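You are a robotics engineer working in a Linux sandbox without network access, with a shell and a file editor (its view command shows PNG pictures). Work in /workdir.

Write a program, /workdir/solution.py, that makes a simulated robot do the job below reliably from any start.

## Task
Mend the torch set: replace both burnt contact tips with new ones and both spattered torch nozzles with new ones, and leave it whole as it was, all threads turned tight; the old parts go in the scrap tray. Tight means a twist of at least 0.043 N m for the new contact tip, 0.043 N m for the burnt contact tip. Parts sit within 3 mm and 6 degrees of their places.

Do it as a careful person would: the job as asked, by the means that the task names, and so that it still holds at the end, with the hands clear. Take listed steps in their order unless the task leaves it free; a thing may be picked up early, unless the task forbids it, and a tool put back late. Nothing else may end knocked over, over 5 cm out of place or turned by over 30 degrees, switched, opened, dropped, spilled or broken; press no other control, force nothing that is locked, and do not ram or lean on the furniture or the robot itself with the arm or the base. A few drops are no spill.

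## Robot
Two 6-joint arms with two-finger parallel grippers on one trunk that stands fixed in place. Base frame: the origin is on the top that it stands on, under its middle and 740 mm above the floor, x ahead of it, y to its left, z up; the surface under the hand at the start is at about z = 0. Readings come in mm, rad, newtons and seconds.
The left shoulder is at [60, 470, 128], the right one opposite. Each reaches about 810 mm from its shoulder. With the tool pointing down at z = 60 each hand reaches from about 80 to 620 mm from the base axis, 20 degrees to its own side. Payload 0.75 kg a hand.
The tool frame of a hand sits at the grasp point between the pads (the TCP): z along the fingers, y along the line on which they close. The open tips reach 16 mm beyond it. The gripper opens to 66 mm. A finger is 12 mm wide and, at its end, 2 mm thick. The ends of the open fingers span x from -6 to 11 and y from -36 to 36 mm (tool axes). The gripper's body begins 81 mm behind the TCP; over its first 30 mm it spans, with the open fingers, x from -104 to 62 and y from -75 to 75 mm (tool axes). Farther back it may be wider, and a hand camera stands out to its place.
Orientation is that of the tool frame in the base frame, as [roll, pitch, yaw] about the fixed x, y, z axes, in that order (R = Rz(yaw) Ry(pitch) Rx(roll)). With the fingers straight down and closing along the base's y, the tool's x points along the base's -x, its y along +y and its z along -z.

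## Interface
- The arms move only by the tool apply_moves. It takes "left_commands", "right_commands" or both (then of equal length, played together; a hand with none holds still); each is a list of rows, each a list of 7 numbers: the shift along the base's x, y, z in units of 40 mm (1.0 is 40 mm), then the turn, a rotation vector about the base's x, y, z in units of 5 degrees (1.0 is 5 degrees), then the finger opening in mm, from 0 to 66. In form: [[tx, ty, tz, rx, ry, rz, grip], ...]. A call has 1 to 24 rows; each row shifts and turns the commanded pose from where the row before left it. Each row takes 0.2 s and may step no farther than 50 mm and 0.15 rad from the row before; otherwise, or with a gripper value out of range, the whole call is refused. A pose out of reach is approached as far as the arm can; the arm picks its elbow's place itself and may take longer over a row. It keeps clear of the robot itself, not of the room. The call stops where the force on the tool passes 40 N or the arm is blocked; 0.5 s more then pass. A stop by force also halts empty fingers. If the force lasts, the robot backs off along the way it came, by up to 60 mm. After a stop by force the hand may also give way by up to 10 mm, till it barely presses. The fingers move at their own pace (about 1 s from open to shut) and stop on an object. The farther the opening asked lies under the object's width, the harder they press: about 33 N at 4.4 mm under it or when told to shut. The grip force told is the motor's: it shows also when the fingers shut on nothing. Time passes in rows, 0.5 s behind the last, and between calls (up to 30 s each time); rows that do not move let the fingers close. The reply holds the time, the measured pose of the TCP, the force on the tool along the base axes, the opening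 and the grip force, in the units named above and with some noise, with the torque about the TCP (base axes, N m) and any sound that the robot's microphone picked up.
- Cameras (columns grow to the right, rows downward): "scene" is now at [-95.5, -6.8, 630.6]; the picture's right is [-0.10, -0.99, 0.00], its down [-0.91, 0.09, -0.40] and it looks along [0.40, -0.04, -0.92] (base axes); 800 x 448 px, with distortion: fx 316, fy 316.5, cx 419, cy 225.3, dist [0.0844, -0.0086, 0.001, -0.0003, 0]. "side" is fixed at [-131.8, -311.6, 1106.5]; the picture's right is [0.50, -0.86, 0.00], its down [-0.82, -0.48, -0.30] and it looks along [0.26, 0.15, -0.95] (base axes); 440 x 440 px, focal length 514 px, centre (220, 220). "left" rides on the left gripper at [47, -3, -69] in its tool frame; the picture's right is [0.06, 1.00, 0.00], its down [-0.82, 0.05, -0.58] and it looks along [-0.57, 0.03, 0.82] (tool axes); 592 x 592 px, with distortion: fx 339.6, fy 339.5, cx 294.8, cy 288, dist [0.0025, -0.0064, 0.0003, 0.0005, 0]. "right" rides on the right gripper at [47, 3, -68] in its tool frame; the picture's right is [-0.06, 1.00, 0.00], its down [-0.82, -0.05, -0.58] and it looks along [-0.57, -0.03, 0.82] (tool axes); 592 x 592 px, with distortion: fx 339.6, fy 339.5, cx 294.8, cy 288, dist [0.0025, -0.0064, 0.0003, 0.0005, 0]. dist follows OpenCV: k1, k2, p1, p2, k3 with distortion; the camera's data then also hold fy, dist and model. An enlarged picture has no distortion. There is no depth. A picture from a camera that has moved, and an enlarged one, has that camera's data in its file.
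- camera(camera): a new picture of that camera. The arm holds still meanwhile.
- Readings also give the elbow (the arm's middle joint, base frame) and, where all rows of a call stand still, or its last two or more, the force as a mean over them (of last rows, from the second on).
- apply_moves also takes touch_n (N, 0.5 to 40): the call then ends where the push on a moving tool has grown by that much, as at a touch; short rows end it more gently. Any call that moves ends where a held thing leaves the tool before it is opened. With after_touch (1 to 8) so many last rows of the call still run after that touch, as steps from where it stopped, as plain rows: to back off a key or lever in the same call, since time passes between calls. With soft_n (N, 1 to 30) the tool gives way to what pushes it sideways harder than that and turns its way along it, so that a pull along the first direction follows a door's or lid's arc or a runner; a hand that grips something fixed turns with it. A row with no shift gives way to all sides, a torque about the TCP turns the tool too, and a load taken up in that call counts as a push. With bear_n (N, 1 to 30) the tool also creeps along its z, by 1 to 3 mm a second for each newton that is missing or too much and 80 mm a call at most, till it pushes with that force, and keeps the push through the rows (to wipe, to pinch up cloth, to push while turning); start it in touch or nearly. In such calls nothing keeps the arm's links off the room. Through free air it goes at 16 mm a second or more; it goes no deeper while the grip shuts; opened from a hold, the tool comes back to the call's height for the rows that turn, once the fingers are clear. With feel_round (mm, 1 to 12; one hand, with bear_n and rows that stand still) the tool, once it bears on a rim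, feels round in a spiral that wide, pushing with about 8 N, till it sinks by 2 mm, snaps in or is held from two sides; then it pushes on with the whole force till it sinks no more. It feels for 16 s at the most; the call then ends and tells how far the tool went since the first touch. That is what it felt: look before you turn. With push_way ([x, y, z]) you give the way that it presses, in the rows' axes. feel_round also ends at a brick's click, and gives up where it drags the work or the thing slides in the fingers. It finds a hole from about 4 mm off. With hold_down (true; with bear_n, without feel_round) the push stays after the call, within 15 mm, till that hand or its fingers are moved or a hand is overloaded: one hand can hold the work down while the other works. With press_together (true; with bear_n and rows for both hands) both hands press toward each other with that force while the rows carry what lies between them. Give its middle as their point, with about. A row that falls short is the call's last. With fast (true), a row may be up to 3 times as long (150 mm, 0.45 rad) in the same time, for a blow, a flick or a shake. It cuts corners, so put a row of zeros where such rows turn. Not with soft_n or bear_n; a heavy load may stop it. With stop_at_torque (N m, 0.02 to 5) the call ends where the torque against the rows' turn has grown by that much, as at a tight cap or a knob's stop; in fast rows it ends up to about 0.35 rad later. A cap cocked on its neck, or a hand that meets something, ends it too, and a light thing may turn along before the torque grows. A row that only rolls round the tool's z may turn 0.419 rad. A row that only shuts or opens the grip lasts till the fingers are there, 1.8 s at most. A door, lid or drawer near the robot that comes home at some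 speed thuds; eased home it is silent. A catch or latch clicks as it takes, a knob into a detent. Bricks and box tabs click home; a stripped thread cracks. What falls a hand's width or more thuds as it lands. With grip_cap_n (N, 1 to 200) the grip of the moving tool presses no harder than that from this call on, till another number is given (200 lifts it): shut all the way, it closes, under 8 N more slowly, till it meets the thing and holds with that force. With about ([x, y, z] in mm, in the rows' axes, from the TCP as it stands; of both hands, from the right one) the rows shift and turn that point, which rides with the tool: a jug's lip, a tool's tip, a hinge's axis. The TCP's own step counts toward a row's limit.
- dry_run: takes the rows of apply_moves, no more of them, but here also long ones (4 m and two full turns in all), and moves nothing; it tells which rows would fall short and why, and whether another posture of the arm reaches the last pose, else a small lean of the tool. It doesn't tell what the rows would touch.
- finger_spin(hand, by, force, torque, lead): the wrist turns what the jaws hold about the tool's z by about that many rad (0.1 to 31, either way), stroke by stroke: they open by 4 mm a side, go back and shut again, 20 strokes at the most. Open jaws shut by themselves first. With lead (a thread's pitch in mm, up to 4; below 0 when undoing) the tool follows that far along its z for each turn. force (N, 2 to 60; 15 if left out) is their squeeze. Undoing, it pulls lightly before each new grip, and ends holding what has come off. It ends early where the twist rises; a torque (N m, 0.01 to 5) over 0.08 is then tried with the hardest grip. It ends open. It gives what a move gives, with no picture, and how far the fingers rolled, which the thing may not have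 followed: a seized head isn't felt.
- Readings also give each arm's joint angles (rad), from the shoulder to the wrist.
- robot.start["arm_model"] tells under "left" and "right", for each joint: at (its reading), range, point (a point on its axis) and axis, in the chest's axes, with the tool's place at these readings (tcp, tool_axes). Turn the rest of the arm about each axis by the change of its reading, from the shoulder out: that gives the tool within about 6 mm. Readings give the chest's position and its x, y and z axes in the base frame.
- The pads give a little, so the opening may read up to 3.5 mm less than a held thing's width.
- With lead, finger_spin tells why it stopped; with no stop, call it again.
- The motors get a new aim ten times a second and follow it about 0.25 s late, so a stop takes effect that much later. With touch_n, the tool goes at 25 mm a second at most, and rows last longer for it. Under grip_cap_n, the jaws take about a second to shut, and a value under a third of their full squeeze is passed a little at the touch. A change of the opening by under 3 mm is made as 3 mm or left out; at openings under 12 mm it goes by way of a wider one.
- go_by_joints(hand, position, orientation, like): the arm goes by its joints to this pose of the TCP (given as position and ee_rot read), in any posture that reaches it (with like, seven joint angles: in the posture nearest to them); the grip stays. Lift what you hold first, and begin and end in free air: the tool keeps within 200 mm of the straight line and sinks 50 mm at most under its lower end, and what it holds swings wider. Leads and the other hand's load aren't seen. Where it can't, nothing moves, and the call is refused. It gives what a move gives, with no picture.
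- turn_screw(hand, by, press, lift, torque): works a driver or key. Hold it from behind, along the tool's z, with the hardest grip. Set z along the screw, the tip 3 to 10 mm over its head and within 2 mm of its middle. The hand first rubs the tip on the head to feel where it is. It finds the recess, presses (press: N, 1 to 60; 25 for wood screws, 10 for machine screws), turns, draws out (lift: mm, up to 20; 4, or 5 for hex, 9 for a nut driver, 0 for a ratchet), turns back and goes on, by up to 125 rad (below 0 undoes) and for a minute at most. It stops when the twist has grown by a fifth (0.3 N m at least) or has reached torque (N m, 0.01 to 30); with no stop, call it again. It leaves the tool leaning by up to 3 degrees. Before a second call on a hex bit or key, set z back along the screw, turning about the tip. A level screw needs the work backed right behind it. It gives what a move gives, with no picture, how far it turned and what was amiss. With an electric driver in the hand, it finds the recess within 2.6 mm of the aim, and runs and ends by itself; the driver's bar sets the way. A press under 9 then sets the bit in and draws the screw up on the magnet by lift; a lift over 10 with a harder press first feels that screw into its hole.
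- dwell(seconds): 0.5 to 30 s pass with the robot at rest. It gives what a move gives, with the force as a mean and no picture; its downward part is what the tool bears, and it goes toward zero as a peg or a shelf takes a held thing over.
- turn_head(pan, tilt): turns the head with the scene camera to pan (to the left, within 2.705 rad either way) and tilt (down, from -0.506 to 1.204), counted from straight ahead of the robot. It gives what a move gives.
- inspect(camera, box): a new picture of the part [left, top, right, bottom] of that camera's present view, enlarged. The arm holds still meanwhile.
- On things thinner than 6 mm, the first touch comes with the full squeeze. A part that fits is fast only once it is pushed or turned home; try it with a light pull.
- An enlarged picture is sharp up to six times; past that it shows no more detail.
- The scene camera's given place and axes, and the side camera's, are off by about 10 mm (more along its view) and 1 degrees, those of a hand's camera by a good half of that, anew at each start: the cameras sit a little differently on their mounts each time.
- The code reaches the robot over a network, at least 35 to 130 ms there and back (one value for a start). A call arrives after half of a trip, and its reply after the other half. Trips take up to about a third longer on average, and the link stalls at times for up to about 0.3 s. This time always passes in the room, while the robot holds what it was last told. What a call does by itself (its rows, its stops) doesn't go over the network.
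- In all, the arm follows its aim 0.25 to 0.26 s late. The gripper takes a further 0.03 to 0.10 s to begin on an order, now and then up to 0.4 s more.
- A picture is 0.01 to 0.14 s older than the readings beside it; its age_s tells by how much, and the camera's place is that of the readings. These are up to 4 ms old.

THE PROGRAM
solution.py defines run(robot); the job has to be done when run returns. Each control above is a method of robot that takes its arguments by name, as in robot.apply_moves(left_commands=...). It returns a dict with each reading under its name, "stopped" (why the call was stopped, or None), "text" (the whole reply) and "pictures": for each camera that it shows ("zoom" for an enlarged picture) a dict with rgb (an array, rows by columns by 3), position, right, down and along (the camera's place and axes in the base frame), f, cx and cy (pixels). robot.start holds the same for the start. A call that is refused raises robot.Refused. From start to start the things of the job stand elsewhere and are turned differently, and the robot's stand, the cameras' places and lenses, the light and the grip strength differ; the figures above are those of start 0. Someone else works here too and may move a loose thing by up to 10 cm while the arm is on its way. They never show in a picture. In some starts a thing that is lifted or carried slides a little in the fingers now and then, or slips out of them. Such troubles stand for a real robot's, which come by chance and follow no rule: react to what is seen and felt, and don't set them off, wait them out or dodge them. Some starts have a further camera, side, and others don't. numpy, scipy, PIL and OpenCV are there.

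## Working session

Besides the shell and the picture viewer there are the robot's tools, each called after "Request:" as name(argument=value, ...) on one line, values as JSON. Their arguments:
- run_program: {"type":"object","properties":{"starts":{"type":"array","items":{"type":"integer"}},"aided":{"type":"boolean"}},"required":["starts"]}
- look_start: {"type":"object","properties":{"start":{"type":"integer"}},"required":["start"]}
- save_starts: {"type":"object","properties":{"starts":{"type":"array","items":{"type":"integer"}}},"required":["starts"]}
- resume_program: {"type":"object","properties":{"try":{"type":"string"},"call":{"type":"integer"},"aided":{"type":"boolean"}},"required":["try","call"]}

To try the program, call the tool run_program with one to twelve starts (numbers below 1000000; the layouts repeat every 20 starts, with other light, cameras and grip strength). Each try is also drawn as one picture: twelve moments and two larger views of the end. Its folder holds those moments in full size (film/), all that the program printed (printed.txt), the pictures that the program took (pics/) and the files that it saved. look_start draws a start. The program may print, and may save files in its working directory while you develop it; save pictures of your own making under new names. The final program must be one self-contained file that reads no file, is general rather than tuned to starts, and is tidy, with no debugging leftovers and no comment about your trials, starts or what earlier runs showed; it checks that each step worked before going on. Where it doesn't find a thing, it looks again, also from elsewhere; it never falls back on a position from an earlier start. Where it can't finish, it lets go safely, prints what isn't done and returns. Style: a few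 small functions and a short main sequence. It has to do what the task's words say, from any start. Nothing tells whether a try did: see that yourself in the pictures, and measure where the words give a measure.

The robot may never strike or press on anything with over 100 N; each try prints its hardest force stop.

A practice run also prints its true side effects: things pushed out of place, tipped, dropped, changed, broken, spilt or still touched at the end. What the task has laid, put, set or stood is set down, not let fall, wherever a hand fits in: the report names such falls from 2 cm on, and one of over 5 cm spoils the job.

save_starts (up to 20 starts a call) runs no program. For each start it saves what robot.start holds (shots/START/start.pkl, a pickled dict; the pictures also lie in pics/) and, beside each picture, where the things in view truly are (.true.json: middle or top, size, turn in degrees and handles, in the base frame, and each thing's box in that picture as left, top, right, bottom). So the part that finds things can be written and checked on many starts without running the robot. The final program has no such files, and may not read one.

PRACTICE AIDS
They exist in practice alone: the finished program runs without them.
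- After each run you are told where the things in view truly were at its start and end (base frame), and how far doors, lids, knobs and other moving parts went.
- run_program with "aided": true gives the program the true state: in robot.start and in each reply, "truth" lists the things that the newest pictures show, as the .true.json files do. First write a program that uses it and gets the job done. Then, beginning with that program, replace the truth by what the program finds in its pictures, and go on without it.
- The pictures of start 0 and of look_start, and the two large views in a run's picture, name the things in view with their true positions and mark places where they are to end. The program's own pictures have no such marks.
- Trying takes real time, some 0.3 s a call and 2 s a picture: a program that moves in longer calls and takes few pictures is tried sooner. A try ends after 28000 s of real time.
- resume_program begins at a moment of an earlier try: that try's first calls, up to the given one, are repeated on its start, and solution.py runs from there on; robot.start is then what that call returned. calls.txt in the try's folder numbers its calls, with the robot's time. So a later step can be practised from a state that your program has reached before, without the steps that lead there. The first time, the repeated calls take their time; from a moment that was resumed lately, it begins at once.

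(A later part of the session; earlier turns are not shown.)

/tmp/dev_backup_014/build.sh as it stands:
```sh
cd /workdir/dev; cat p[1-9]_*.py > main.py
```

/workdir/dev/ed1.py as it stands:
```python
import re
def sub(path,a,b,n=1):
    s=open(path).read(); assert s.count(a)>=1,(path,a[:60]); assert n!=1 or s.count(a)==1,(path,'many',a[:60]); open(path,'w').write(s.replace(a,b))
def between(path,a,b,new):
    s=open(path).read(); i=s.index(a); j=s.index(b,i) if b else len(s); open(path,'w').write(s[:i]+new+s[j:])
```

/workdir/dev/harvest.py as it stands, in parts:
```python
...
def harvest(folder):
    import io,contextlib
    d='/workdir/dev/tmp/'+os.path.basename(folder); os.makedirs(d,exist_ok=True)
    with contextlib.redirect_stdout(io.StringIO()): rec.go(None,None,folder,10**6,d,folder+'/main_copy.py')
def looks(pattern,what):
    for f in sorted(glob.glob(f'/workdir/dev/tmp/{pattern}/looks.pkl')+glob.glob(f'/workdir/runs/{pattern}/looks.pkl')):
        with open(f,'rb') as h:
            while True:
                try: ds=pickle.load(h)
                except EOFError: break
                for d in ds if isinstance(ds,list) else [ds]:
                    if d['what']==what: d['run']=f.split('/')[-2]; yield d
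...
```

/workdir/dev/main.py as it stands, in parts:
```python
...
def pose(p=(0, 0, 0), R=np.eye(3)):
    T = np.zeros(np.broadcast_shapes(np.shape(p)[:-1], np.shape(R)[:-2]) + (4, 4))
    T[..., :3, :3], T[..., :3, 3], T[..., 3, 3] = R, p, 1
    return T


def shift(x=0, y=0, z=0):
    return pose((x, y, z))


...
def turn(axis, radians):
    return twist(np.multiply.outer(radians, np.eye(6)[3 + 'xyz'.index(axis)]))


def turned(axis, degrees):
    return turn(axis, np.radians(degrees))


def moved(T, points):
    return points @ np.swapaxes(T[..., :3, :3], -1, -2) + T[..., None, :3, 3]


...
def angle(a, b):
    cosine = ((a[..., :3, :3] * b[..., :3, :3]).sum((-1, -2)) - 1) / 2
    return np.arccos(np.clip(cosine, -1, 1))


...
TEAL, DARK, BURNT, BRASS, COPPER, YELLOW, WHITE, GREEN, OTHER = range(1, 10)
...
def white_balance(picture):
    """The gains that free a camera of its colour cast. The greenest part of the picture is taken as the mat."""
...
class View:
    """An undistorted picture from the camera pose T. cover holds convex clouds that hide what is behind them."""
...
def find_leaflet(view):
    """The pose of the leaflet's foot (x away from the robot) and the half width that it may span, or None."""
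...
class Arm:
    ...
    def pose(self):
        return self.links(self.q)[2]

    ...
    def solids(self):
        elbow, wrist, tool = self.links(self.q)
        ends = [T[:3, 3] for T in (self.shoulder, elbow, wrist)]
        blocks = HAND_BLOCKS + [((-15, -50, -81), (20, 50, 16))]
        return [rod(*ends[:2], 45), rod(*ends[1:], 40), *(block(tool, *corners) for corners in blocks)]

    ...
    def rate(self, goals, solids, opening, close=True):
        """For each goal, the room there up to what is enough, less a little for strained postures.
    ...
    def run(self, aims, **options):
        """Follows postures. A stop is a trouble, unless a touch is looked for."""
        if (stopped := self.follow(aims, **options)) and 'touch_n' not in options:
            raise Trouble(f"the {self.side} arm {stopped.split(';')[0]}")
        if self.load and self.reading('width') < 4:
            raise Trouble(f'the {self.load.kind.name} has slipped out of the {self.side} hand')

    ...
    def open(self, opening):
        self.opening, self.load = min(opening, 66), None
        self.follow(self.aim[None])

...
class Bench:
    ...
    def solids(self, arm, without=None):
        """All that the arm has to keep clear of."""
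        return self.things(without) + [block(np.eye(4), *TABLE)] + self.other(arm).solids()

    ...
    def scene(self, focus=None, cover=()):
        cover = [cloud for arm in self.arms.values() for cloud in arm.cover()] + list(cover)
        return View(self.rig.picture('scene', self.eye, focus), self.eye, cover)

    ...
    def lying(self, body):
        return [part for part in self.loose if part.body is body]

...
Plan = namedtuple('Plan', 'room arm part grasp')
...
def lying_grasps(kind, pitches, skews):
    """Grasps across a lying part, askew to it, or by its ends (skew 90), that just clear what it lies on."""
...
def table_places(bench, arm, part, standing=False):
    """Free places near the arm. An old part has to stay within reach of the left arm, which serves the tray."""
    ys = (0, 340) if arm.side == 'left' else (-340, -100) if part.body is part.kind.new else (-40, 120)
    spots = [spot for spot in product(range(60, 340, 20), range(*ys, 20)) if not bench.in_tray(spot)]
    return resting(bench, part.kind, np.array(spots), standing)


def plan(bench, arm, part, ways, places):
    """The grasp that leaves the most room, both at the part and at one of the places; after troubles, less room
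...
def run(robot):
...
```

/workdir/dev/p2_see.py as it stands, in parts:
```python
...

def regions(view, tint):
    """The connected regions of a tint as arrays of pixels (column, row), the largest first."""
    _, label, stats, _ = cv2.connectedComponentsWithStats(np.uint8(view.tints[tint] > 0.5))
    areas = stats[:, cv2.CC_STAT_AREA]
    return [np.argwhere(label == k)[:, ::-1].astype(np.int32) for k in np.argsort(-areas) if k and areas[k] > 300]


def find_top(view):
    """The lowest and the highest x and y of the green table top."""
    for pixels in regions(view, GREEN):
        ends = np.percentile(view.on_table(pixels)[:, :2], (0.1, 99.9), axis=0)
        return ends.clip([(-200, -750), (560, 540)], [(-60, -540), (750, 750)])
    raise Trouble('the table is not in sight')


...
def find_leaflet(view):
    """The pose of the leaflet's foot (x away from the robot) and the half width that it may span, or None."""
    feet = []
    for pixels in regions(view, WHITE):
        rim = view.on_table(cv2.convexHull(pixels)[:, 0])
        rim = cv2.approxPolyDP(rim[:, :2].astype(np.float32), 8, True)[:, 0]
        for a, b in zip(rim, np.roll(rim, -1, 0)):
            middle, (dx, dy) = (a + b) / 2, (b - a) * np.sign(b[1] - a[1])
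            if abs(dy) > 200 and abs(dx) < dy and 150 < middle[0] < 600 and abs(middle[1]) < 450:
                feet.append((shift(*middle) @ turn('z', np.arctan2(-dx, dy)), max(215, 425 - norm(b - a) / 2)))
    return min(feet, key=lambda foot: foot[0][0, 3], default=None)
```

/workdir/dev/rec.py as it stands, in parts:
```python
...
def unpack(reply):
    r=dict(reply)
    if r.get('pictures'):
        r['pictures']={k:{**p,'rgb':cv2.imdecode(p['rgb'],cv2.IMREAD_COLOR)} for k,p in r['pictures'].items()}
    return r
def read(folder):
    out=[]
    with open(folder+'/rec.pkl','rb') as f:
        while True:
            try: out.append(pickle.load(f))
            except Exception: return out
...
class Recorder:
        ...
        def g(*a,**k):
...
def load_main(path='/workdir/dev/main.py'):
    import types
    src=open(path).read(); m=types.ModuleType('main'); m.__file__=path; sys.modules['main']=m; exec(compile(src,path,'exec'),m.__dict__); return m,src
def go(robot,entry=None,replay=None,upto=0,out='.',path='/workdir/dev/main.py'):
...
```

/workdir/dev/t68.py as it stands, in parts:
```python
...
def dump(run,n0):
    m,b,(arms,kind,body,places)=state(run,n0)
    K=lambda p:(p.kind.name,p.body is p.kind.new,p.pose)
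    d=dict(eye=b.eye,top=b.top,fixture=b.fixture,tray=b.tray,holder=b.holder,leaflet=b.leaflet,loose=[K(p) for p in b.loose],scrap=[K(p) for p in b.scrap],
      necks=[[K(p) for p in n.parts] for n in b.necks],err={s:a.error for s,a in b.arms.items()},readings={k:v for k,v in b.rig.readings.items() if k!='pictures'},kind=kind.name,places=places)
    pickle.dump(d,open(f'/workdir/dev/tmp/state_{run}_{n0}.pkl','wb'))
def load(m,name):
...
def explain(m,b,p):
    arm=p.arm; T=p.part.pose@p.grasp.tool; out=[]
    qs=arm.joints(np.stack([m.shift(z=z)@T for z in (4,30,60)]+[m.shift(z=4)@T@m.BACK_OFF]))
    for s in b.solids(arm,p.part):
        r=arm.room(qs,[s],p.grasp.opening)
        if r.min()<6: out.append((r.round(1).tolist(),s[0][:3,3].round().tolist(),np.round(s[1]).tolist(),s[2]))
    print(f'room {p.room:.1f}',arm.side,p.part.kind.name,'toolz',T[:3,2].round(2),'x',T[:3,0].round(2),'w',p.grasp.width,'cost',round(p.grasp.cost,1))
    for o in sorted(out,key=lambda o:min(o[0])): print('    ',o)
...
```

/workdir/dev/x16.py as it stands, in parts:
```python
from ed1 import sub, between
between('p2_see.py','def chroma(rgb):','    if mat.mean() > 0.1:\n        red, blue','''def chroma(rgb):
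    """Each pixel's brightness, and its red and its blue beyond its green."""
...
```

```bash
cd /workdir/dev; n=$(grep -n "no longer where" /workdir/runs/056_start7001/log.txt | head -1 | cut -d: -f1); sed -n "$((n-10)),\$p" /workdir/runs/056_start7001/log.txt | sed 's/  */ /g' | grep -v " fit \|> survey\|> search\|free_hands\|check " | cut -c1-210; ls /workdir/runs/056_start7001/ /workdir/runs/056_start7001/film; ls /workdir/runs/056_start7001/pics | tail -12
```

```text
554 t876 plan room -0.3 left [273.4 -6.3 12. ] toolz [ 0. 0.3 -1. ] w 25.0 o 40 skew 15 cost 1.0
554 t876 plan room 1.1 right [273.4 -6.3 12. ] toolz [-0. 0.3 -1. ] w 25.0 o 42 skew 30 cost 2.7
554 t876 plan room 1.1 left [273.4 -6.3 12. ] toolz [-0.2 -0.1 -1. ] w 25.0 o 54 skew 40 cost 1.6
554 t876 plan room 0.9 right [273.4 -6.3 12. ] toolz [ 0. 0.5 -0.9] w 25.0 o 42 skew 20 cost 1.0
554 t876 > pick 
555 t887 > travel right [275.6 -23. 62. ] z [-0. 0.3 -1. ] q [1.1 0.4 1.6 0.2 0.9 2.4]
558 t894 glide r [275.6 -23. 62. ] miss [ 0.1 0.6 -1.3] 0.3 dq [-1. 4. -0. 7. -3. -7.] F [-1.3, -0.9, -1.2]
559 t894 TROUBLE pick the nozzle is no longer where it was
559 t894 > renew left nozzle
562 t900 glide r [277.9 -34.5 104.4] miss [-0.8 0.8 2.4] 0.3 dq [ 3. -5. -0. -1. -1. 3.] F [0.2, 0.4, -0.2]
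562 t900 > travel right [ 260. -470. 335.] z [-0. 0. -1.] q [-0. -0.5 1.7 -0. 1.9 0. ]
563 t902 glide r [277.1 -33.7 210.4] miss [-0.3 -0.5 0.7] 0.3 dq [ 1. -5. 5. -2. -4. 5.] F [-0.3, -0.4, -0.6]
566 t908 glide r [ 260. -470. 335.] miss [-1.2 0.2 -0.7] 0.2 dq [ 3. -4. 5. -2. 0. 4.] F [-0.3, 0.0, -1.4]
569 t908 survey tray [180. 227.7 -0. ] holder [ 150.6 -313.7 -0. ] leaflet [306.6 158.4 0. ] n[299.4 64.8 11.9][-0.3 -1. 0. ]
573 t908 survey tray [179.9 227.9 -0. ] holder [ 151.3 -313.7 -0. ] leaflet [306.6 158.4 0. ] n[299.4 64.8 11.9][-0.3 -1. 0. ]
574 t908 plan none
574 t908 plan none
574 t908 plan none
574 t908 plan none
574 t908 TROUBLE renew no hand fits in at the nozzle
574 t908 > renew left nozzle
578 t920 survey tray [179.9 227.7 -0. ] holder [ 150.7 -313.5 -0. ] leaflet [306.6 158.3 0. ] n[299.5 64.8 11.9][-0.3 -1. -0. ]
582 t920 survey tray [180. 227.7 -0. ] holder [ 150.9 -313.6 -0. ] leaflet [306.6 158.3 0. ] n[299.5 64.8 11.9][-0.3 -1. 0. ]
583 t920 plan none
583 t920 plan none
583 t920 plan none
583 t920 plan none
583 t920 TROUBLE renew no hand fits in at the nozzle
583 t920 > renew left nozzle
587 t933 survey tray [180.2 227.7 -0. ] holder [ 152. -313.5 -0. ] leaflet [306.6 158.3 0. ] n[299.5 64.8 11.9][-0.3 -1. -0. ]
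591 t933 survey tray [180.1 227.7 -0. ] holder [ 150.5 -313.6 -0. ] leaflet [306.6 158.3 0. ] n[299.5 64.8 11.8][-0.3 -1. 0. ]
592 t933 plan none
592 t933 plan none
592 t933 plan none
592 t933 plan none
592 t933 TROUBLE renew no hand fits in at the nozzle
592 t933 > renew left nozzle
596 t947 survey tray [180.1 227.6 -0. ] holder [ 150.7 -313.4 -0. ] leaflet [306.6 158.3 0. ] n[299.5 64.8 11.8][-0.3 -1. -0. ]
600 t947 survey tray [180.1 227.6 -0. ] holder [ 152.5 -313.5 -0. ] leaflet [306.6 158.3 0. ] n[299.5 64.8 11.8][-0.3 -1. -0. ]
601 t947 plan none
601 t947 plan none
601 t947 plan none
601 t947 plan none
601 t947 TROUBLE renew no hand fits in at the nozzle
601 t947 > renew left nozzle
605 t960 survey tray [180.1 227.5 -0. ] holder [ 151.9 -313.4 -0. ] leaflet [306.6 158.3 0. ] n[299.5 64.8 11.8][-0.3 -1. 0. ]
609 t960 survey tray [180. 227.6 -0. ] holder [ 151.2 -313.4 -0. ] leaflet [306.6 158.3 0. ] n[299.5 64.8 11.8][-0.3 -1. 0. ]
610 t960 plan room -14.1 left [299.5 64.8 11.8] toolz [ 0.4 0.2 -0.9] w 25.0 o 35 skew 0 cost 1.3
610 t960 plan room -14.8 right [299.5 64.8 11.8] toolz [ 0.4 0.2 -0.9] w 25.0 o 30 skew 0 cost 2.8
610 t960 plan room -14.1 left [299.5 64.8 11.8] toolz [ 0.4 0.2 -0.9] w 25.0 o 35 skew 0 cost 1.3
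610 t960 plan room -14.8 right [299.5 64.8 11.8] toolz [ 0.2 -0.1 -1. ] w 60 o 66 skew 0 cost 0.7
610 t960 > pick 
611 t974 > travel left [273.1 44. 64.8] z [ 0.4 0.2 -0.9] q [-1.3 0.5 1.4 0.5 1.2 0.3]
614 t980 STOP stopped in row 8 (left hand): the force on the tool passed its limit at 49 N (the readings are from after the stop); the commanded pose is now the measured one
615 t981 TROUBLE glide the left arm stopped in row 8 (left hand): the force on the tool passed its limit at 49 N (the readings are from after the stop)
618 t986 glide l [255.6 35.1 146.5] miss [ 14.4 8.4 -11.8] 2.3 dq [28. 18. 15. 15. -5. 2.] F [8.9, 3.0, -6.7]
618 t986 > travel left [260. 470. 335.] z [-0. 0. -1.] q [-0.1 -0.5 1.7 0. 1.9 -0.1]
619 t988 glide l [270. 43.6 209.4] miss [-0.6 0.2 -1.5] 0.4 dq [-0. 0. 4. -2. -1. 3.] F [-0.3, -0.2, -0.8]
622 t994 glide l [260. 470. 335.] miss [ 2.1 0. -1.3] 0.4 dq [ 1. 9. -2. -1. -0. 2.] F [0.9, 0.6, 1.7]
622 t994 END real 987
/workdir/runs/056_start7001/:
calls.txt
film
film.png
log.txt
looks.pkl
main_copy.py
pics
printed.txt
rec.pkl
solution.py

/workdir/runs/056_start7001/film:
00_0s.png
01_82s.png
02_174s.png
03_401s.png
04_502s.png
05_698s.png
06_876s.png
07_910s.png
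08_923s.png
09_947s.png
10_960s.png
11_994s.png
655_zoom.json
655_zoom.png
656_zoom.json
656_zoom.png
657_scene.json
657_scene.png
658_scene.json
658_scene.png
659_zoom.json
659_zoom.png
660_zoom.json
660_zoom.png
```

View /workdir/runs/056_start7001/film.png

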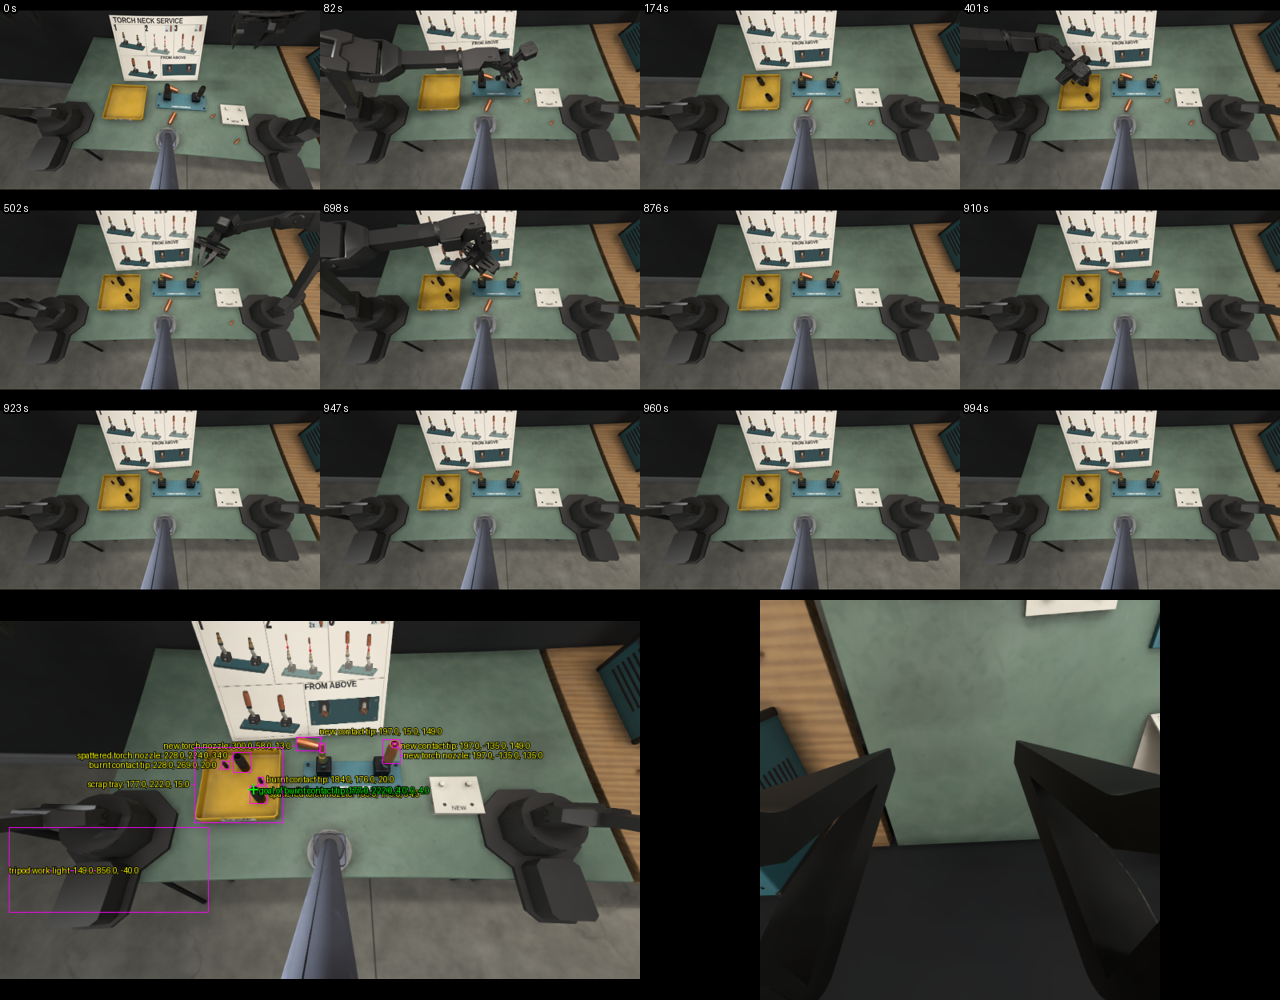

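```bash
cd /workdir/dev; cat t68.py | head -40; cat > t82.py <<'EOF'
import rec,numpy as np,pickle,sys
S={}
def entry(m,R):
    f=m.fetch
    def fetch(bench,*a):
        if R.n>=573: S['b']=bench; S['a']=a; raise rec.Done
        return f(bench,*a)
    m.fetch=fetch; m.run(R)
m,R=rec.go(None,entry,'/workdir/runs/056_start7001',10**6,'/workdir/dev/tmp')
b=S['b']; b.rig.robot=None; b.rig.readings.pop('pictures',None)
pickle.dump(b,open('tmp/b7001.pkl','wb'))
print(b.leaflet, b.loose[0].pose)
EOF
python t82.py; python - <<'EOF'
import cv2
a=cv2.imread('/workdir/runs/056_start7001/pics/659_zoom.png'); b=cv2.imread('/workdir/runs/056_start7001/pics/658_scene.png')
import numpy as np
cv2.imwrite('/workdir/dev/m.png',np.hstack([cv2.resize(a,(600,336)),cv2.resize(b[60:260,260:560],(504,336))]))
EOF
```

```text
"""state at a call of a recorded try: which solids limit the best grasps"""
import rec,sys,numpy as np,pickle
def state(run,n0):
    got={}
    def entry(m,R):
        f=m.fetch
        def fetch(b,*a):
            if R.n>=n0: got.update(m=m,b=b,a=a); raise rec.Done
            return f(b,*a)
        m.fetch=fetch; m.run(R)
    folder='/workdir/runs/'+run
    rec.go(None,entry,folder,10**6,'/workdir/dev/tmp',folder+'/main_copy.py')
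    return got['m'],got['b'],got['a']
def dump(run,n0):
    m,b,(arms,kind,body,places)=state(run,n0)
    K=lambda p:(p.kind.name,p.body is p.kind.new,p.pose)
    d=dict(eye=b.eye,top=b.top,fixture=b.fixture,tray=b.tray,holder=b.holder,leaflet=b.leaflet,loose=[K(p) for p in b.loose],scrap=[K(p) for p in b.scrap],
      necks=[[K(p) for p in n.parts] for n in b.necks],err={s:a.error for s,a in b.arms.items()},readings={k:v for k,v in b.rig.readings.items() if k!='pictures'},kind=kind.name,places=places)
    pickle.dump(d,open(f'/workdir/dev/tmp/state_{run}_{n0}.pkl','wb'))
def load(m,name):
    d=pickle.load(open(f'/workdir/dev/tmp/state_{name}.pkl','rb'))
    class X: start=d['readings']
    b=m.Bench(X); kinds={k.name:k for k in (m.TIP,m.NOZZLE)}
    U=lambda n,new,T:m.Part(kinds[n],kinds[n].new if new else kinds[n].old,T)
    b.set_fixture(d['fixture'])
    for k in('eye','top','tray','holder','leaflet'): setattr(b,k,d[k])
    b.loose=[U(*p) for p in d['loose']]; b.scrap=[U(*p) for p in d['scrap']]
    for n,ps in zip(b.necks,d['necks']): n.parts[:]=[U(*p) for p in ps]
    for s,a in b.arms.items(): a.error=d['err'][s]; a.allowed=lambda g:True
    return b,kinds[d['kind']],d['places']
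def explain(m,b,p):
    arm=p.arm; T=p.part.pose@p.grasp.tool; out=[]
    qs=arm.joints(np.stack([m.shift(z=z)@T for z in (4,30,60)]+[m.shift(z=4)@T@m.BACK_OFF]))
    for s in b.solids(arm,p.part):
        r=arm.room(qs,[s],p.grasp.opening)
        if r.min()<6: out.append((r.round(1).tolist(),s[0][:3,3].round().tolist(),np.round(s[1]).tolist(),s[2]))
    print(f'room {p.room:.1f}',arm.side,p.part.kind.name,'toolz',T[:3,2].round(2),'x',T[:3,0].round(2),'w',p.grasp.width,'cost',round(p.grasp.cost,1))
    for o in sorted(out,key=lambda o:min(o[0])): print('    ',o)
if __name__=='__main__':
    dump(sys.argv[1],int(sys.argv[2]))
renew: the nozzle is no longer where it was
(array([[  1. ,   0.1,   0. , 306.6],
       [ -0.1,   1. ,   0. , 158.4],
       [  0. ,   0. ,   1. ,   0. ],
       [  0. ,   0. ,   0. ,   1. ]]), np.float32(307.03262)) [[  1.    0.   -0.3 299.4]
 [ -0.3   0.   -1.   64.8]
 [  0.    1.    0.   11.9]
 [  0.    0.    0.    1. ]]
```

View /workdir/dev/m.png

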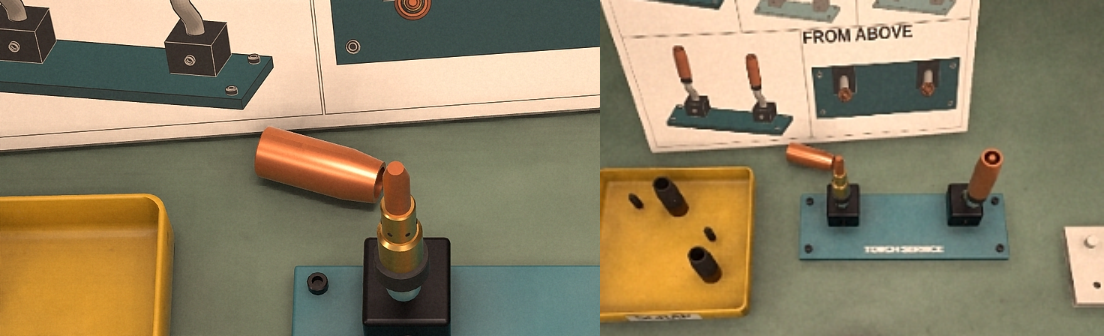

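```bash
cd /workdir/dev; python t68.py 056_start7001 573; cat > t83.py <<'EOF'
import rec,numpy as np,sys
from t68 import load,explain
m,_=rec.load_main()
b,kind,places=load(m,sys.argv[1]); b.retries=20
part=b.lying(kind.new)[0]
for arm in b.arms.values():
    gs=m.lying_grasps(kind,*m.RELAY); tools=part.pose@[g.tool for g in gs]; solids=b.solids(arm,part)
    r=np.array([arm.rate(T[None],solids,g.opening)[0] for T,g in zip(tools,gs)])
    for k in np.argsort(-r)[:3]:
        print('skew',round(np.degrees(m.angle(gs[k].tool,gs[k].held))),'open',round(gs[k].opening),'off',gs[k].tool[2,3].round(),end=' '); explain(m,b,m.Plan(r[k],arm,part,gs[k]))
EOF
python t83.py 056_start7001_573; ls tmp/state*
```

```text
renew: the nozzle is no longer where it was
tmp/state_038_start4034_360.pkl
tmp/state_038_start77019_331.pkl
tmp/state_056_start7001_573.pklTraceback (most recent call last):
  File "/workdir/dev/t83.py", line 4, in <module>
    b,kind,places=load(m,sys.argv[1]); b.retries=20
                  ~~~~^^^^^^^^^^^^^^^
  File "/workdir/dev/t68.py", line 23, in load
    b=m.Bench(X); kinds={k.name:k for k in (m.TIP,m.NOZZLE)}
  File "/workdir/dev/main.py", line 775, in __init__
    self.rig = Rig(robot)
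               ~~~^^^^^^^
  File "/workdir/dev/main.py", line 478, in __init__
    self.gains = {camera: white_balance(picture) for camera, picture in robot.start['pictures'].items()}
                                                                        ~~~~~~~~~~~^^^^^^^^^^^^
KeyError: 'pictures'
```

```bash
cd /workdir/dev; sed -i "s/class X: start=d\['readings'\]/class X: start={**d['readings'],'pictures':{}}/" t68.py; python t83.py 056_start7001_573
```

```text
skew 0 open 35 off 16.0 room -12.4 left nozzle toolz [ 0.4  0.1 -0.9] x [0.2 0.9 0.2] w 25.0 cost 1.3
     ([-12.3, -3.9, 5.9, 17.2], [446.0, 150.0, 105.0], [102.0, 317.0, 145.0], 0)
     ([-12.2, -1.1, 24.3, 0.6], [208.0, 21.0, 63.0], [0.0, 0.0, 26.0], 13)
     ([-11.5, -11.1, 3.0, -8.5], [196.0, 21.0, 99.0], [0.0, 0.0, 13.0], 11.5)
     ([-7.7, -7.0, -4.0, -10.2], [196.0, 21.0, 124.0], [0.0, 0.0, 12.0], 7)
     ([-6.5, -5.4, -5.0, -6.5], [196.0, 21.0, 148.0], [0.0, 0.0, 14.0], 5)
     ([-1.0, 17.5, 41.9, 18.7], [221.0, 21.0, 25.0], [22.0, 19.0, 14.0], 0)
skew 0 open 30 off 16.0 room -12.5 left nozzle toolz [ 0.4  0.1 -0.9] x [0.2 0.9 0.2] w 25.0 cost 2.8
     ([-12.5, -1.6, 23.5, 2.1], [208.0, 21.0, 63.0], [0.0, 0.0, 26.0], 13)
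     ([-11.3, -11.2, 2.4, -9.4], [196.0, 21.0, 99.0], [0.0, 0.0, 13.0], 11.5)
     ([-11.1, -2.6, 7.2, 18.5], [446.0, 150.0, 105.0], [102.0, 317.0, 145.0], 0)
     ([-7.7, -6.8, -3.7, -10.3], [196.0, 21.0, 124.0], [0.0, 0.0, 12.0], 7)
     ([-6.8, -5.5, -4.8, -6.8], [196.0, 21.0, 148.0], [0.0, 0.0, 14.0], 5)
     ([-0.8, 18.7, 43.2, 19.8], [221.0, 21.0, 25.0], [22.0, 19.0, 14.0], 0)
skew 0 open 30 off 12.0 room -12.6 left nozzle toolz [ 0.3 -0.1 -0.9] x [ 0.3  1.  -0. ] w 25.0 cost 2.6
     ([-12.5, -4.1, 5.7, 15.4], [446.0, 150.0, 105.0], [102.0, 317.0, 145.0], 0)
     ([-0.1, 7.8, 17.1, -1.0], [196.0, 21.0, 148.0], [0.0, 0.0, 14.0], 5)
     ([5.6, 14.1, 19.7, 10.1], [196.0, 21.0, 124.0], [0.0, 0.0, 12.0], 7)
skew 0 open 30 off 9.0 room -12.1 right nozzle toolz [ 0.4  0.1 -0.9] x [-0.2 -0.9 -0.2] w 25.0 cost 2.8
     ([-5.0, -5.3, -0.7, -12.0], [196.0, 21.0, 124.0], [0.0, 0.0, 12.0], 7)
     ([-10.9, -2.5, 7.3, 18.6], [446.0, 150.0, 105.0], [102.0, 317.0, 145.0], 0)
     ([-9.8, -7.8, 5.0, -8.8], [196.0, 21.0, 99.0], [0.0, 0.0, 13.0], 11.5)
     ([-9.1, 1.1, 25.4, 3.9], [208.0, 21.0, 63.0], [0.0, 0.0, 26.0], 13)
     ([-8.8, -3.0, -3.3, -8.8], [196.0, 21.0, 148.0], [0.0, 0.0, 14.0], 5)
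     ([5.2, 21.6, 44.4, 20.7], [221.0, 21.0, 25.0], [22.0, 19.0, 14.0], 0)
skew 0 open 30 off 6.0 room -12.8 right nozzle toolz [ 0.3 -0.1 -0.9] x [-0.3 -1.   0. ] w 25.0 cost 2.6
     ([-12.4, -3.9, 5.8, 15.5], [446.0, 150.0, 105.0], [102.0, 317.0, 145.0], 0)
skew 0 open 30 off 0.0 room -13.0 right nozzle toolz [ 0.4  0.1 -0.9] x [-0.2 -0.9 -0.2] w 25.0 cost 2.5
     ([-12.9, -4.4, 5.3, 16.6], [446.0, 150.0, 105.0], [102.0, 317.0, 145.0], 0)
     ([-8.5, -5.1, 4.2, -8.5], [196.0, 21.0, 148.0], [0.0, 0.0, 14.0], 5)
     ([-7.1, 2.2, 6.8, -5.5], [196.0, 21.0, 124.0], [0.0, 0.0, 12.0], 7)
     ([-2.3, 0.7, 11.0, -4.3], [196.0, 21.0, 99.0], [0.0, 0.0, 13.0], 11.5)
     ([-0.6, 7.7, 28.7, 9.5], [208.0, 21.0, 63.0], [0.0, 0.0, 26.0], 13)
```

```bash
cd /workdir/dev; grep -o "leaflet \[[^]]*\]" /workdir/runs/056_start7001/log.txt | uniq -c; python - <<'EOF'
import json,glob
d=json.load(open(glob.glob('/workdir/shots/1/pics/*scene.true.json')[0] if glob.glob('/workdir/shots/1/pics/*scene.true.json') else glob.glob('/workdir/shots/*/pics/*scene.true.json')[0]))
print([t for t in (d if isinstance(d,list) else d.get('things',d)) if 'leaflet' in str(t)])
EOF
for r in /workdir/runs/05[46]_* /workdir/runs/04[23]_*; do echo -n "$(( ${r##*start} % 20 )) ${r##*/}: "; grep -o "leaflet \[[^]]*\]" $r/log.txt | sed 's/leaflet \[ *//; s/ *-\?0\. *\]//' | awk '{printf "%d,%d\n",$1/4+.5,$2/20}' | sort -u | awk -F, '{printf "%d,%d ",$1*4,$2*20}'; echo; done | sort -n
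```

```text
      6 leaflet [332.8  64.8   0. ]
      1 leaflet [333.1  64.7   0. ]
      1 leaflet [333.2  64.8   0. ]
      1 leaflet [333.2  64.7   0. ]
      2 leaflet [306.6 158.4   0. ]
      8 leaflet [306.6 158.3   0. ]
[]
0 042_start6000: 344,20 
0 054_start60: 348,20 352,20 
0 056_start7000: 356,20 
1 042_start6001: 336,60 
1 054_start401: 340,40 344,40 
1 056_start7001: 308,140 332,60 
2 042_start6002: 380,0 
2 056_start7002: 368,0 
3 042_start6003: 348,60 
3 056_start7003: 356,60 
4 042_start6004: 276,-160 280,-160 
4 056_start7004: 288,-140 288,-160 
5 042_start6005: 344,40 
5 056_start7005: 348,40 
6 042_start6006: 320,-100 324,-100 324,-120 
6 056_start7006: 324,-100 328,-100 
7 042_start6007: 352,80 364,80 364,100 368,100 
7 054_start127: 356,80 360,100 372,80 376,80 376,100 
7 056_start7007: 332,80 336,80 352,80 
8 042_start6008: 384,-100 384,-120 
8 056_start7008: 388,-80 
9 042_start6009: 360,-80 
9 054_start269: 352,-60 
9 054_start4029: 348,-80 
9 056_start7009: 352,-60 
10 042_start6010: 348,-20 
10 056_start7010: 352,0 
11 042_start6011: 356,-40 
11 054_start4031: 344,-20 344,20 348,-20 348,20 
11 054_start411: 320,20 340,-20 
11 056_start7011: 336,0 348,-40 
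12 043_start6012: 320,-60 
13 043_start6013: 416,-40 
13 054_start293: 416,-20 
14 043_start6014: 320,20 324,20 
14 043_start6034: 324,20 328,20 
15 043_start6015: 272,20 284,0 
15 054_start6015: 268,20 272,20 284,0 
16 043_start6016: 308,-180 
16 043_start6036: 
16 054_start6036: 312,-160 316,-180 
17 043_start6017: 316,60 
17 043_start6037: 328,40 
18 043_start6018: 352,-60 
18 054_start278: 368,-40 
19 043_start6019: 280,40 
19 043_start6039: 248,20 272,40 
19 054_start6019: 280,40 
```

```bash
cd /workdir/dev; cat > t84.py <<'EOF'
"""collect whole head pictures with the corrected eye and the fixture"""
import rec,glob,pickle,numpy as np,harvest,os
m,_=rec.load_main(); out=[]
for f in sorted(glob.glob('/workdir/runs/04[23]_*')+glob.glob('/workdir/runs/05[46]_*')+glob.glob('/workdir/runs/03[689]_*')):
    run=f.split('/')[-1]; L=list(harvest.looks(run,'check'))
    if not L: continue
    first=next(harvest.looks(run,'loose')); eye=first['views'][0][1]; necks={d['side']:d['neck'] for d in L}
    R=rec.read(f); g=m.white_balance(rec.unpack(R[0][2])['pictures']['scene']); last=None; got=[]
    for n,(nm,k,r) in enumerate(R):
        if 'left_position' in r: last=r
        if nm=='camera' and k['camera']=='scene' and abs(last['left_position'][1]-470)<40 and abs(last['right_position'][1]+470)<40 and n>=first['n']-2:
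            got.append((n,r['pictures']['scene']))
    for n,p in (got[0],got[len(got)//2],got[-1]): out.append(dict(run=run,n=n,p=p,g=g,eye=eye,necks=necks))
pickle.dump(out,open('tmp/wholes.pkl','wb')); print(len(out))
EOF
python t84.py; python - <<'EOF'
import json,glob,pickle
T={}
for f in glob.glob('/workdir/shots/*/pics/*.true.json'):
    d=json.load(open(f)); lay=int(f.split('/')[3])%20
    for t in (d if isinstance(d,list) else d.get('things',[])):
        if 'leaflet' in t['name']: T.setdefault(lay,{})['leaflet']=t
        if 'spattered' in t['name']: T.setdefault(lay,{}).setdefault('necks',set()).add(tuple(t['middle']))
print(T[1]); print(sorted(k for k in T if 'leaflet' in T[k])); pickle.dump(T,open('/workdir/dev/tmp/leaf_truth.pkl','wb'))
EOF
```

```text
249Traceback (most recent call last):
  File "<stdin>", line 7, in <module>
KeyError: 'middle'
```

```bash
cd /workdir/dev; python - <<'EOF'
import json,glob,pickle
T={}
for f in glob.glob('/workdir/shots/*/pics/*.true.json'):
    d=json.load(open(f)); lay=int(f.split('/')[3])%20
    for t in (d if isinstance(d,list) else d.get('things',[])):
        if 'leaflet' in t['name']: T.setdefault(lay,{})['leaflet']=t
        if 'spattered' in t['name']: T.setdefault(lay,{}).setdefault('necks',{})[str([v for k,v in t.items() if 'middle' in k])]=t
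print(T[1]); print(sorted(k for k in T if 'leaflet' in T[k])); pickle.dump(T,open('/workdir/dev/tmp/leaf_truth.pkl','wb'))
EOF
```

```text
{'necks': {'[]': {'name': 'spattered torch nozzle', 'centre': [197.0, -135.0, 135.0], 'size': [25.0, 25.0, 60.0], 'yaw': -90.0, 'tilt': 0, 'foot_top_z': [105.0, 165.0]}}, 'leaflet': {'name': 'torch neck leaflet', 'centre': [424.0, 66.0, 133.0], 'size': [420.0, 193.0, 265.0], 'yaw': -85.0, 'tilt': 0, 'foot_top_z': [0.0, 265.0], 'box': [-12, 125, 147, 429]}}
[1, 3, 4, 6, 8, 9, 10, 11, 12, 13, 14, 15, 16, 17, 18, 19]
```

```bash
cd /workdir/dev; cat > t85.py <<'EOF'
import rec,glob,pickle,numpy as np,cv2,json,sys
m,_=rec.load_main(); D=pickle.load(open('tmp/wholes.pkl','rb')); T=pickle.load(open('tmp/leaf_truth.pkl','rb'))
NK={}
for f in glob.glob('/workdir/shots/*/pics/*.true.json'):
    d=json.load(open(f))
    for t in (d if isinstance(d,list) else d.get('things',[])):
        if 'spattered' in t['name']: NK.setdefault(int(f.split('/')[3])%20,set()).add(tuple(t['centre'][:2]))
def view(d):
    p=rec.unpack({'pictures':{'p':d['p']}})['pictures']['p']; g=d['g']
    return m.View({**p,'rgb':np.minimum(p['rgb']*g,255*g.min())},d['eye'])
def evaluate(f):
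    rows=[]
    for d in D:
        lay=int(d['run'].split('start')[1])%20
        if 'leaflet' not in T[lay]:
            if f(view(d)) is None: print('NONE',d['run'])
            continue
        t=T[lay]['leaflet']; r=f(view(d))
        if r is None: print('NONE',d['run']); continue
        a,b=sorted(NK[lay],key=lambda p:p[1]); ra,rb=d['necks']['right'][:2,3],d['necks']['left'][:2,3]
        F=m.shift(*(ra+rb)/2)@m.turn('z',np.arctan2(*(rb-ra)[::-1])-np.pi/2)@m.shift(*-(np.add(a,b)/2))
        foot=F@m.shift(*t['centre'][:2])@m.turned('z',t['yaw']+90)@m.shift(x=-96.5)
        e=m.moved(m.inv(r[0])@foot,np.array([(0,-210,0),(0,210,0.)]))
        rows.append((-e[0,0],-e[1,0],r[1]-abs(e[:,1]).max(),r[1],d['run'],d['n']))
    A=np.array([r[:4] for r in rows],float); print(len(A),np.percentile(A,[0,2,16,50,84,98,100],axis=0).round(1).T)
    for i in np.argsort(-abs(A[:,:2]-5).max(1))[:12]: print(A[i].round(),rows[i][4:])
if __name__=='__main__': evaluate(m.find_leaflet)
EOF
python t85.py
```

```text
207 [[-78.1 -41.    1.5   3.6   5.6   8.    8.1]
 [-58.2   1.    3.4   5.6   7.8   9.6  10.3]
 [ -3.1  -1.6   2.    3.8   4.7   6.5  10.3]
 [215.  215.  215.  215.  215.  264.5 307. ]]
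[-78.   3.  10. 265.] ('054_start411', 520)
[-75.   4.   8. 264.] ('056_start7011', 514)
[  4. -58.   7. 238.] ('039_start5012', 514)
[-58.   7.   7. 307.] ('056_start7001', 568)
[-58.   7.   7. 307.] ('056_start7001', 608)
[-41.   5.  -2. 215.] ('043_start6039', 557)
[-40.   9.  -0. 215.] ('039_start4039', 555)
[-39.   8.  -2. 215.] ('039_start159', 577)
[-38.   5.  -1. 215.] ('039_start5019', 547)
[-38.   8.  -2. 215.] ('039_start5059', 585)
[-38.   9.  -1. 215.] ('038_start4039', 528)
[-33.   6.   2. 269.] ('054_start6015', 737)
```

```bash
cd /workdir/dev; cat > t86.py <<'EOF'
from t85 import *
def variant(kind):
    def f(view):
        w=view.tints[m.WHITE]*(1-view.tints[m.BRASS])
        if kind==1: w=view.tints[m.WHITE]*(1-cv2.dilate(view.tints[m.BRASS],np.ones((3,3))))
        if kind==2: w=view.tints[m.WHITE]*(1-cv2.dilate(view.tints[m.BRASS],np.ones((5,5))))
        view.tints[m.WHITE]=w
        return m.find_leaflet(view)
    return f
for k in (0,1,2): print(k); evaluate(variant(k))
EOF
python t86.py | cut -c1-80 | awk '/^[012]$/{n=0} n++<11'
```

```text
0
207 [[-74.2 -32.5   1.9   3.9   5.9   8.    8.2]
 [-50.4   1.    3.5   5.6   7.9   9.6  10.3]
 [ -4.4  -1.3   1.9   3.8   4.7   5.    9.6]
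 [215.  215.  215.  215.  215.  218.5 265.3]]
[-74.   3.  10. 265.] ('054_start411', 520)
[  4. -50.   6. 238.] ('039_start5012', 514)
[-39.   8.  -2. 215.] ('039_start159', 577)
[-38.   9.  -1. 215.] ('038_start4039', 528)
[-36.   5.   2. 219.] ('043_start6039', 557)
[-34.   9.  -1. 217.] ('039_start4039', 555)
1
207 [[ -1.9   0.3   2.1   4.    6.    8.    8.2]
 [ -5.8   1.6   3.4   5.6   7.8   9.6  10.3]
 [ -2.4  -0.4   2.    3.8   4.7   5.    5.1]
 [215.  215.  215.  215.  215.  219.1 252. ]]
[  4.  -6.   3. 252.] ('039_start5012', 7)
[ -2.  10.  -2. 233.] ('038_start4039', 528)
[ -1.   8.  -2. 220.] ('038_start77019', 936)
[ -1.   6.   0. 224.] ('039_start5019', 547)
[  2.  10.   5. 215.] ('038_start4036', 223)
[ -0.   9.  -1. 219.] ('039_start5059', 585)
2
207 [[ -1.    0.1   2.1   4.    6.    8.1   9.1]
 [ -5.8   1.6   4.4   5.6   7.9   9.6   9.7]
 [ -2.2  -1.7   2.    3.6   4.7   4.9   5.1]
 [215.  215.  215.  215.  215.  219.1 252. ]]
[  4.  -6.   3. 252.] ('039_start5012', 7)
[ -1.   8.  -2. 220.] ('038_start77019', 936)
[ -1.   8.  -2. 219.] ('039_start77019', 574)
[ -1.   6.   0. 224.] ('039_start5019', 547)
[ -0.   9.  -1. 219.] ('039_start5059', 585)
[  0.   9.  -2. 219.] ('043_start6019', 622)
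```

```bash
cd /workdir/dev; python - <<'EOF'
from ed1 import sub
sub('p2_see.py','''def regions(view, tint):
    """The connected regions of a tint as arrays of pixels (column, row), the largest first."""
    _, label, stats, _ = cv2.connectedComponentsWithStats(np.uint8(view.tints[tint] > 0.5))''','''def regions(tint_map):
    """The connected regions of a tint as arrays of pixels (column, row), the largest first."""
    _, label, stats, _ = cv2.connectedComponentsWithStats(np.uint8(tint_map > 0.5))''')
sub('p2_see.py','regions(view, GREEN)','regions(view.tints[GREEN])')
sub('p2_see.py','''    feet = []
    for pixels in regions(view, WHITE):''','''    feet, metal = [], cv2.dilate(view.tints[BRASS], np.ones((5, 5)))
    for pixels in regions(view.tints[WHITE] * (1 - metal)):''')
EOF
sh build.sh; python t85.py | head -6; cat > t87.py <<'EOF'
import rec,numpy as np,sys
from t68 import load,explain
m,_=rec.load_main()
b,kind,places=load(m,'056_start7001_573'); b.retries=1
b.leaflet=(m.shift(333,64.8)@m.turned('z',5),215)
part=b.lying(kind.new)[0]
for arm in b.arms.values():
    for ways,pl in ((m.DIRECT,places),(m.RELAY,m.table_places(b,arm,part))):
        p=m.plan(b,arm,part,ways,pl)
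        if p.arm: explain(m,b,p)
        else: print('none')
EOF
python t87.py
```

```text
207 [[ -1.    0.1   2.1   4.    6.    8.1   9.1]
 [ -5.8   1.6   4.4   5.6   7.9   9.6   9.7]
 [ -2.2  -1.7   2.    3.6   4.7   4.9   5.1]
 [215.  215.  215.  215.  215.  219.1 252. ]]
[  4.  -6.   3. 252.] ('039_start5012', 7)
[ -1.   8.  -2. 220.] ('038_start77019', 936)
room 2.7 left nozzle toolz [ 0.3 -0.1 -0.9] x [-0.3 -1.   0. ] w 25.0 cost 1.1
room 3.6 left nozzle toolz [ 0.2 -0.1 -1. ] x [ 0.9 -0.3  0.3] w 60 cost 0.7
     ([18.7, 16.0, 19.8, 5.0], [196.0, 21.0, 148.0], [0.0, 0.0, 14.0], 5)
room 3.2 right nozzle toolz [ 0.3 -0.1 -0.9] x [-0.3 -1.   0. ] w 25.0 cost 0.8
room 3.4 right nozzle toolz [ 0.2 -0.1 -1. ] x [ 0.9 -0.3  0.3] w 60 cost 0.7
     ([18.7, 16.0, 19.8, 5.0], [196.0, 21.0, 148.0], [0.0, 0.0, 14.0], 5)
```

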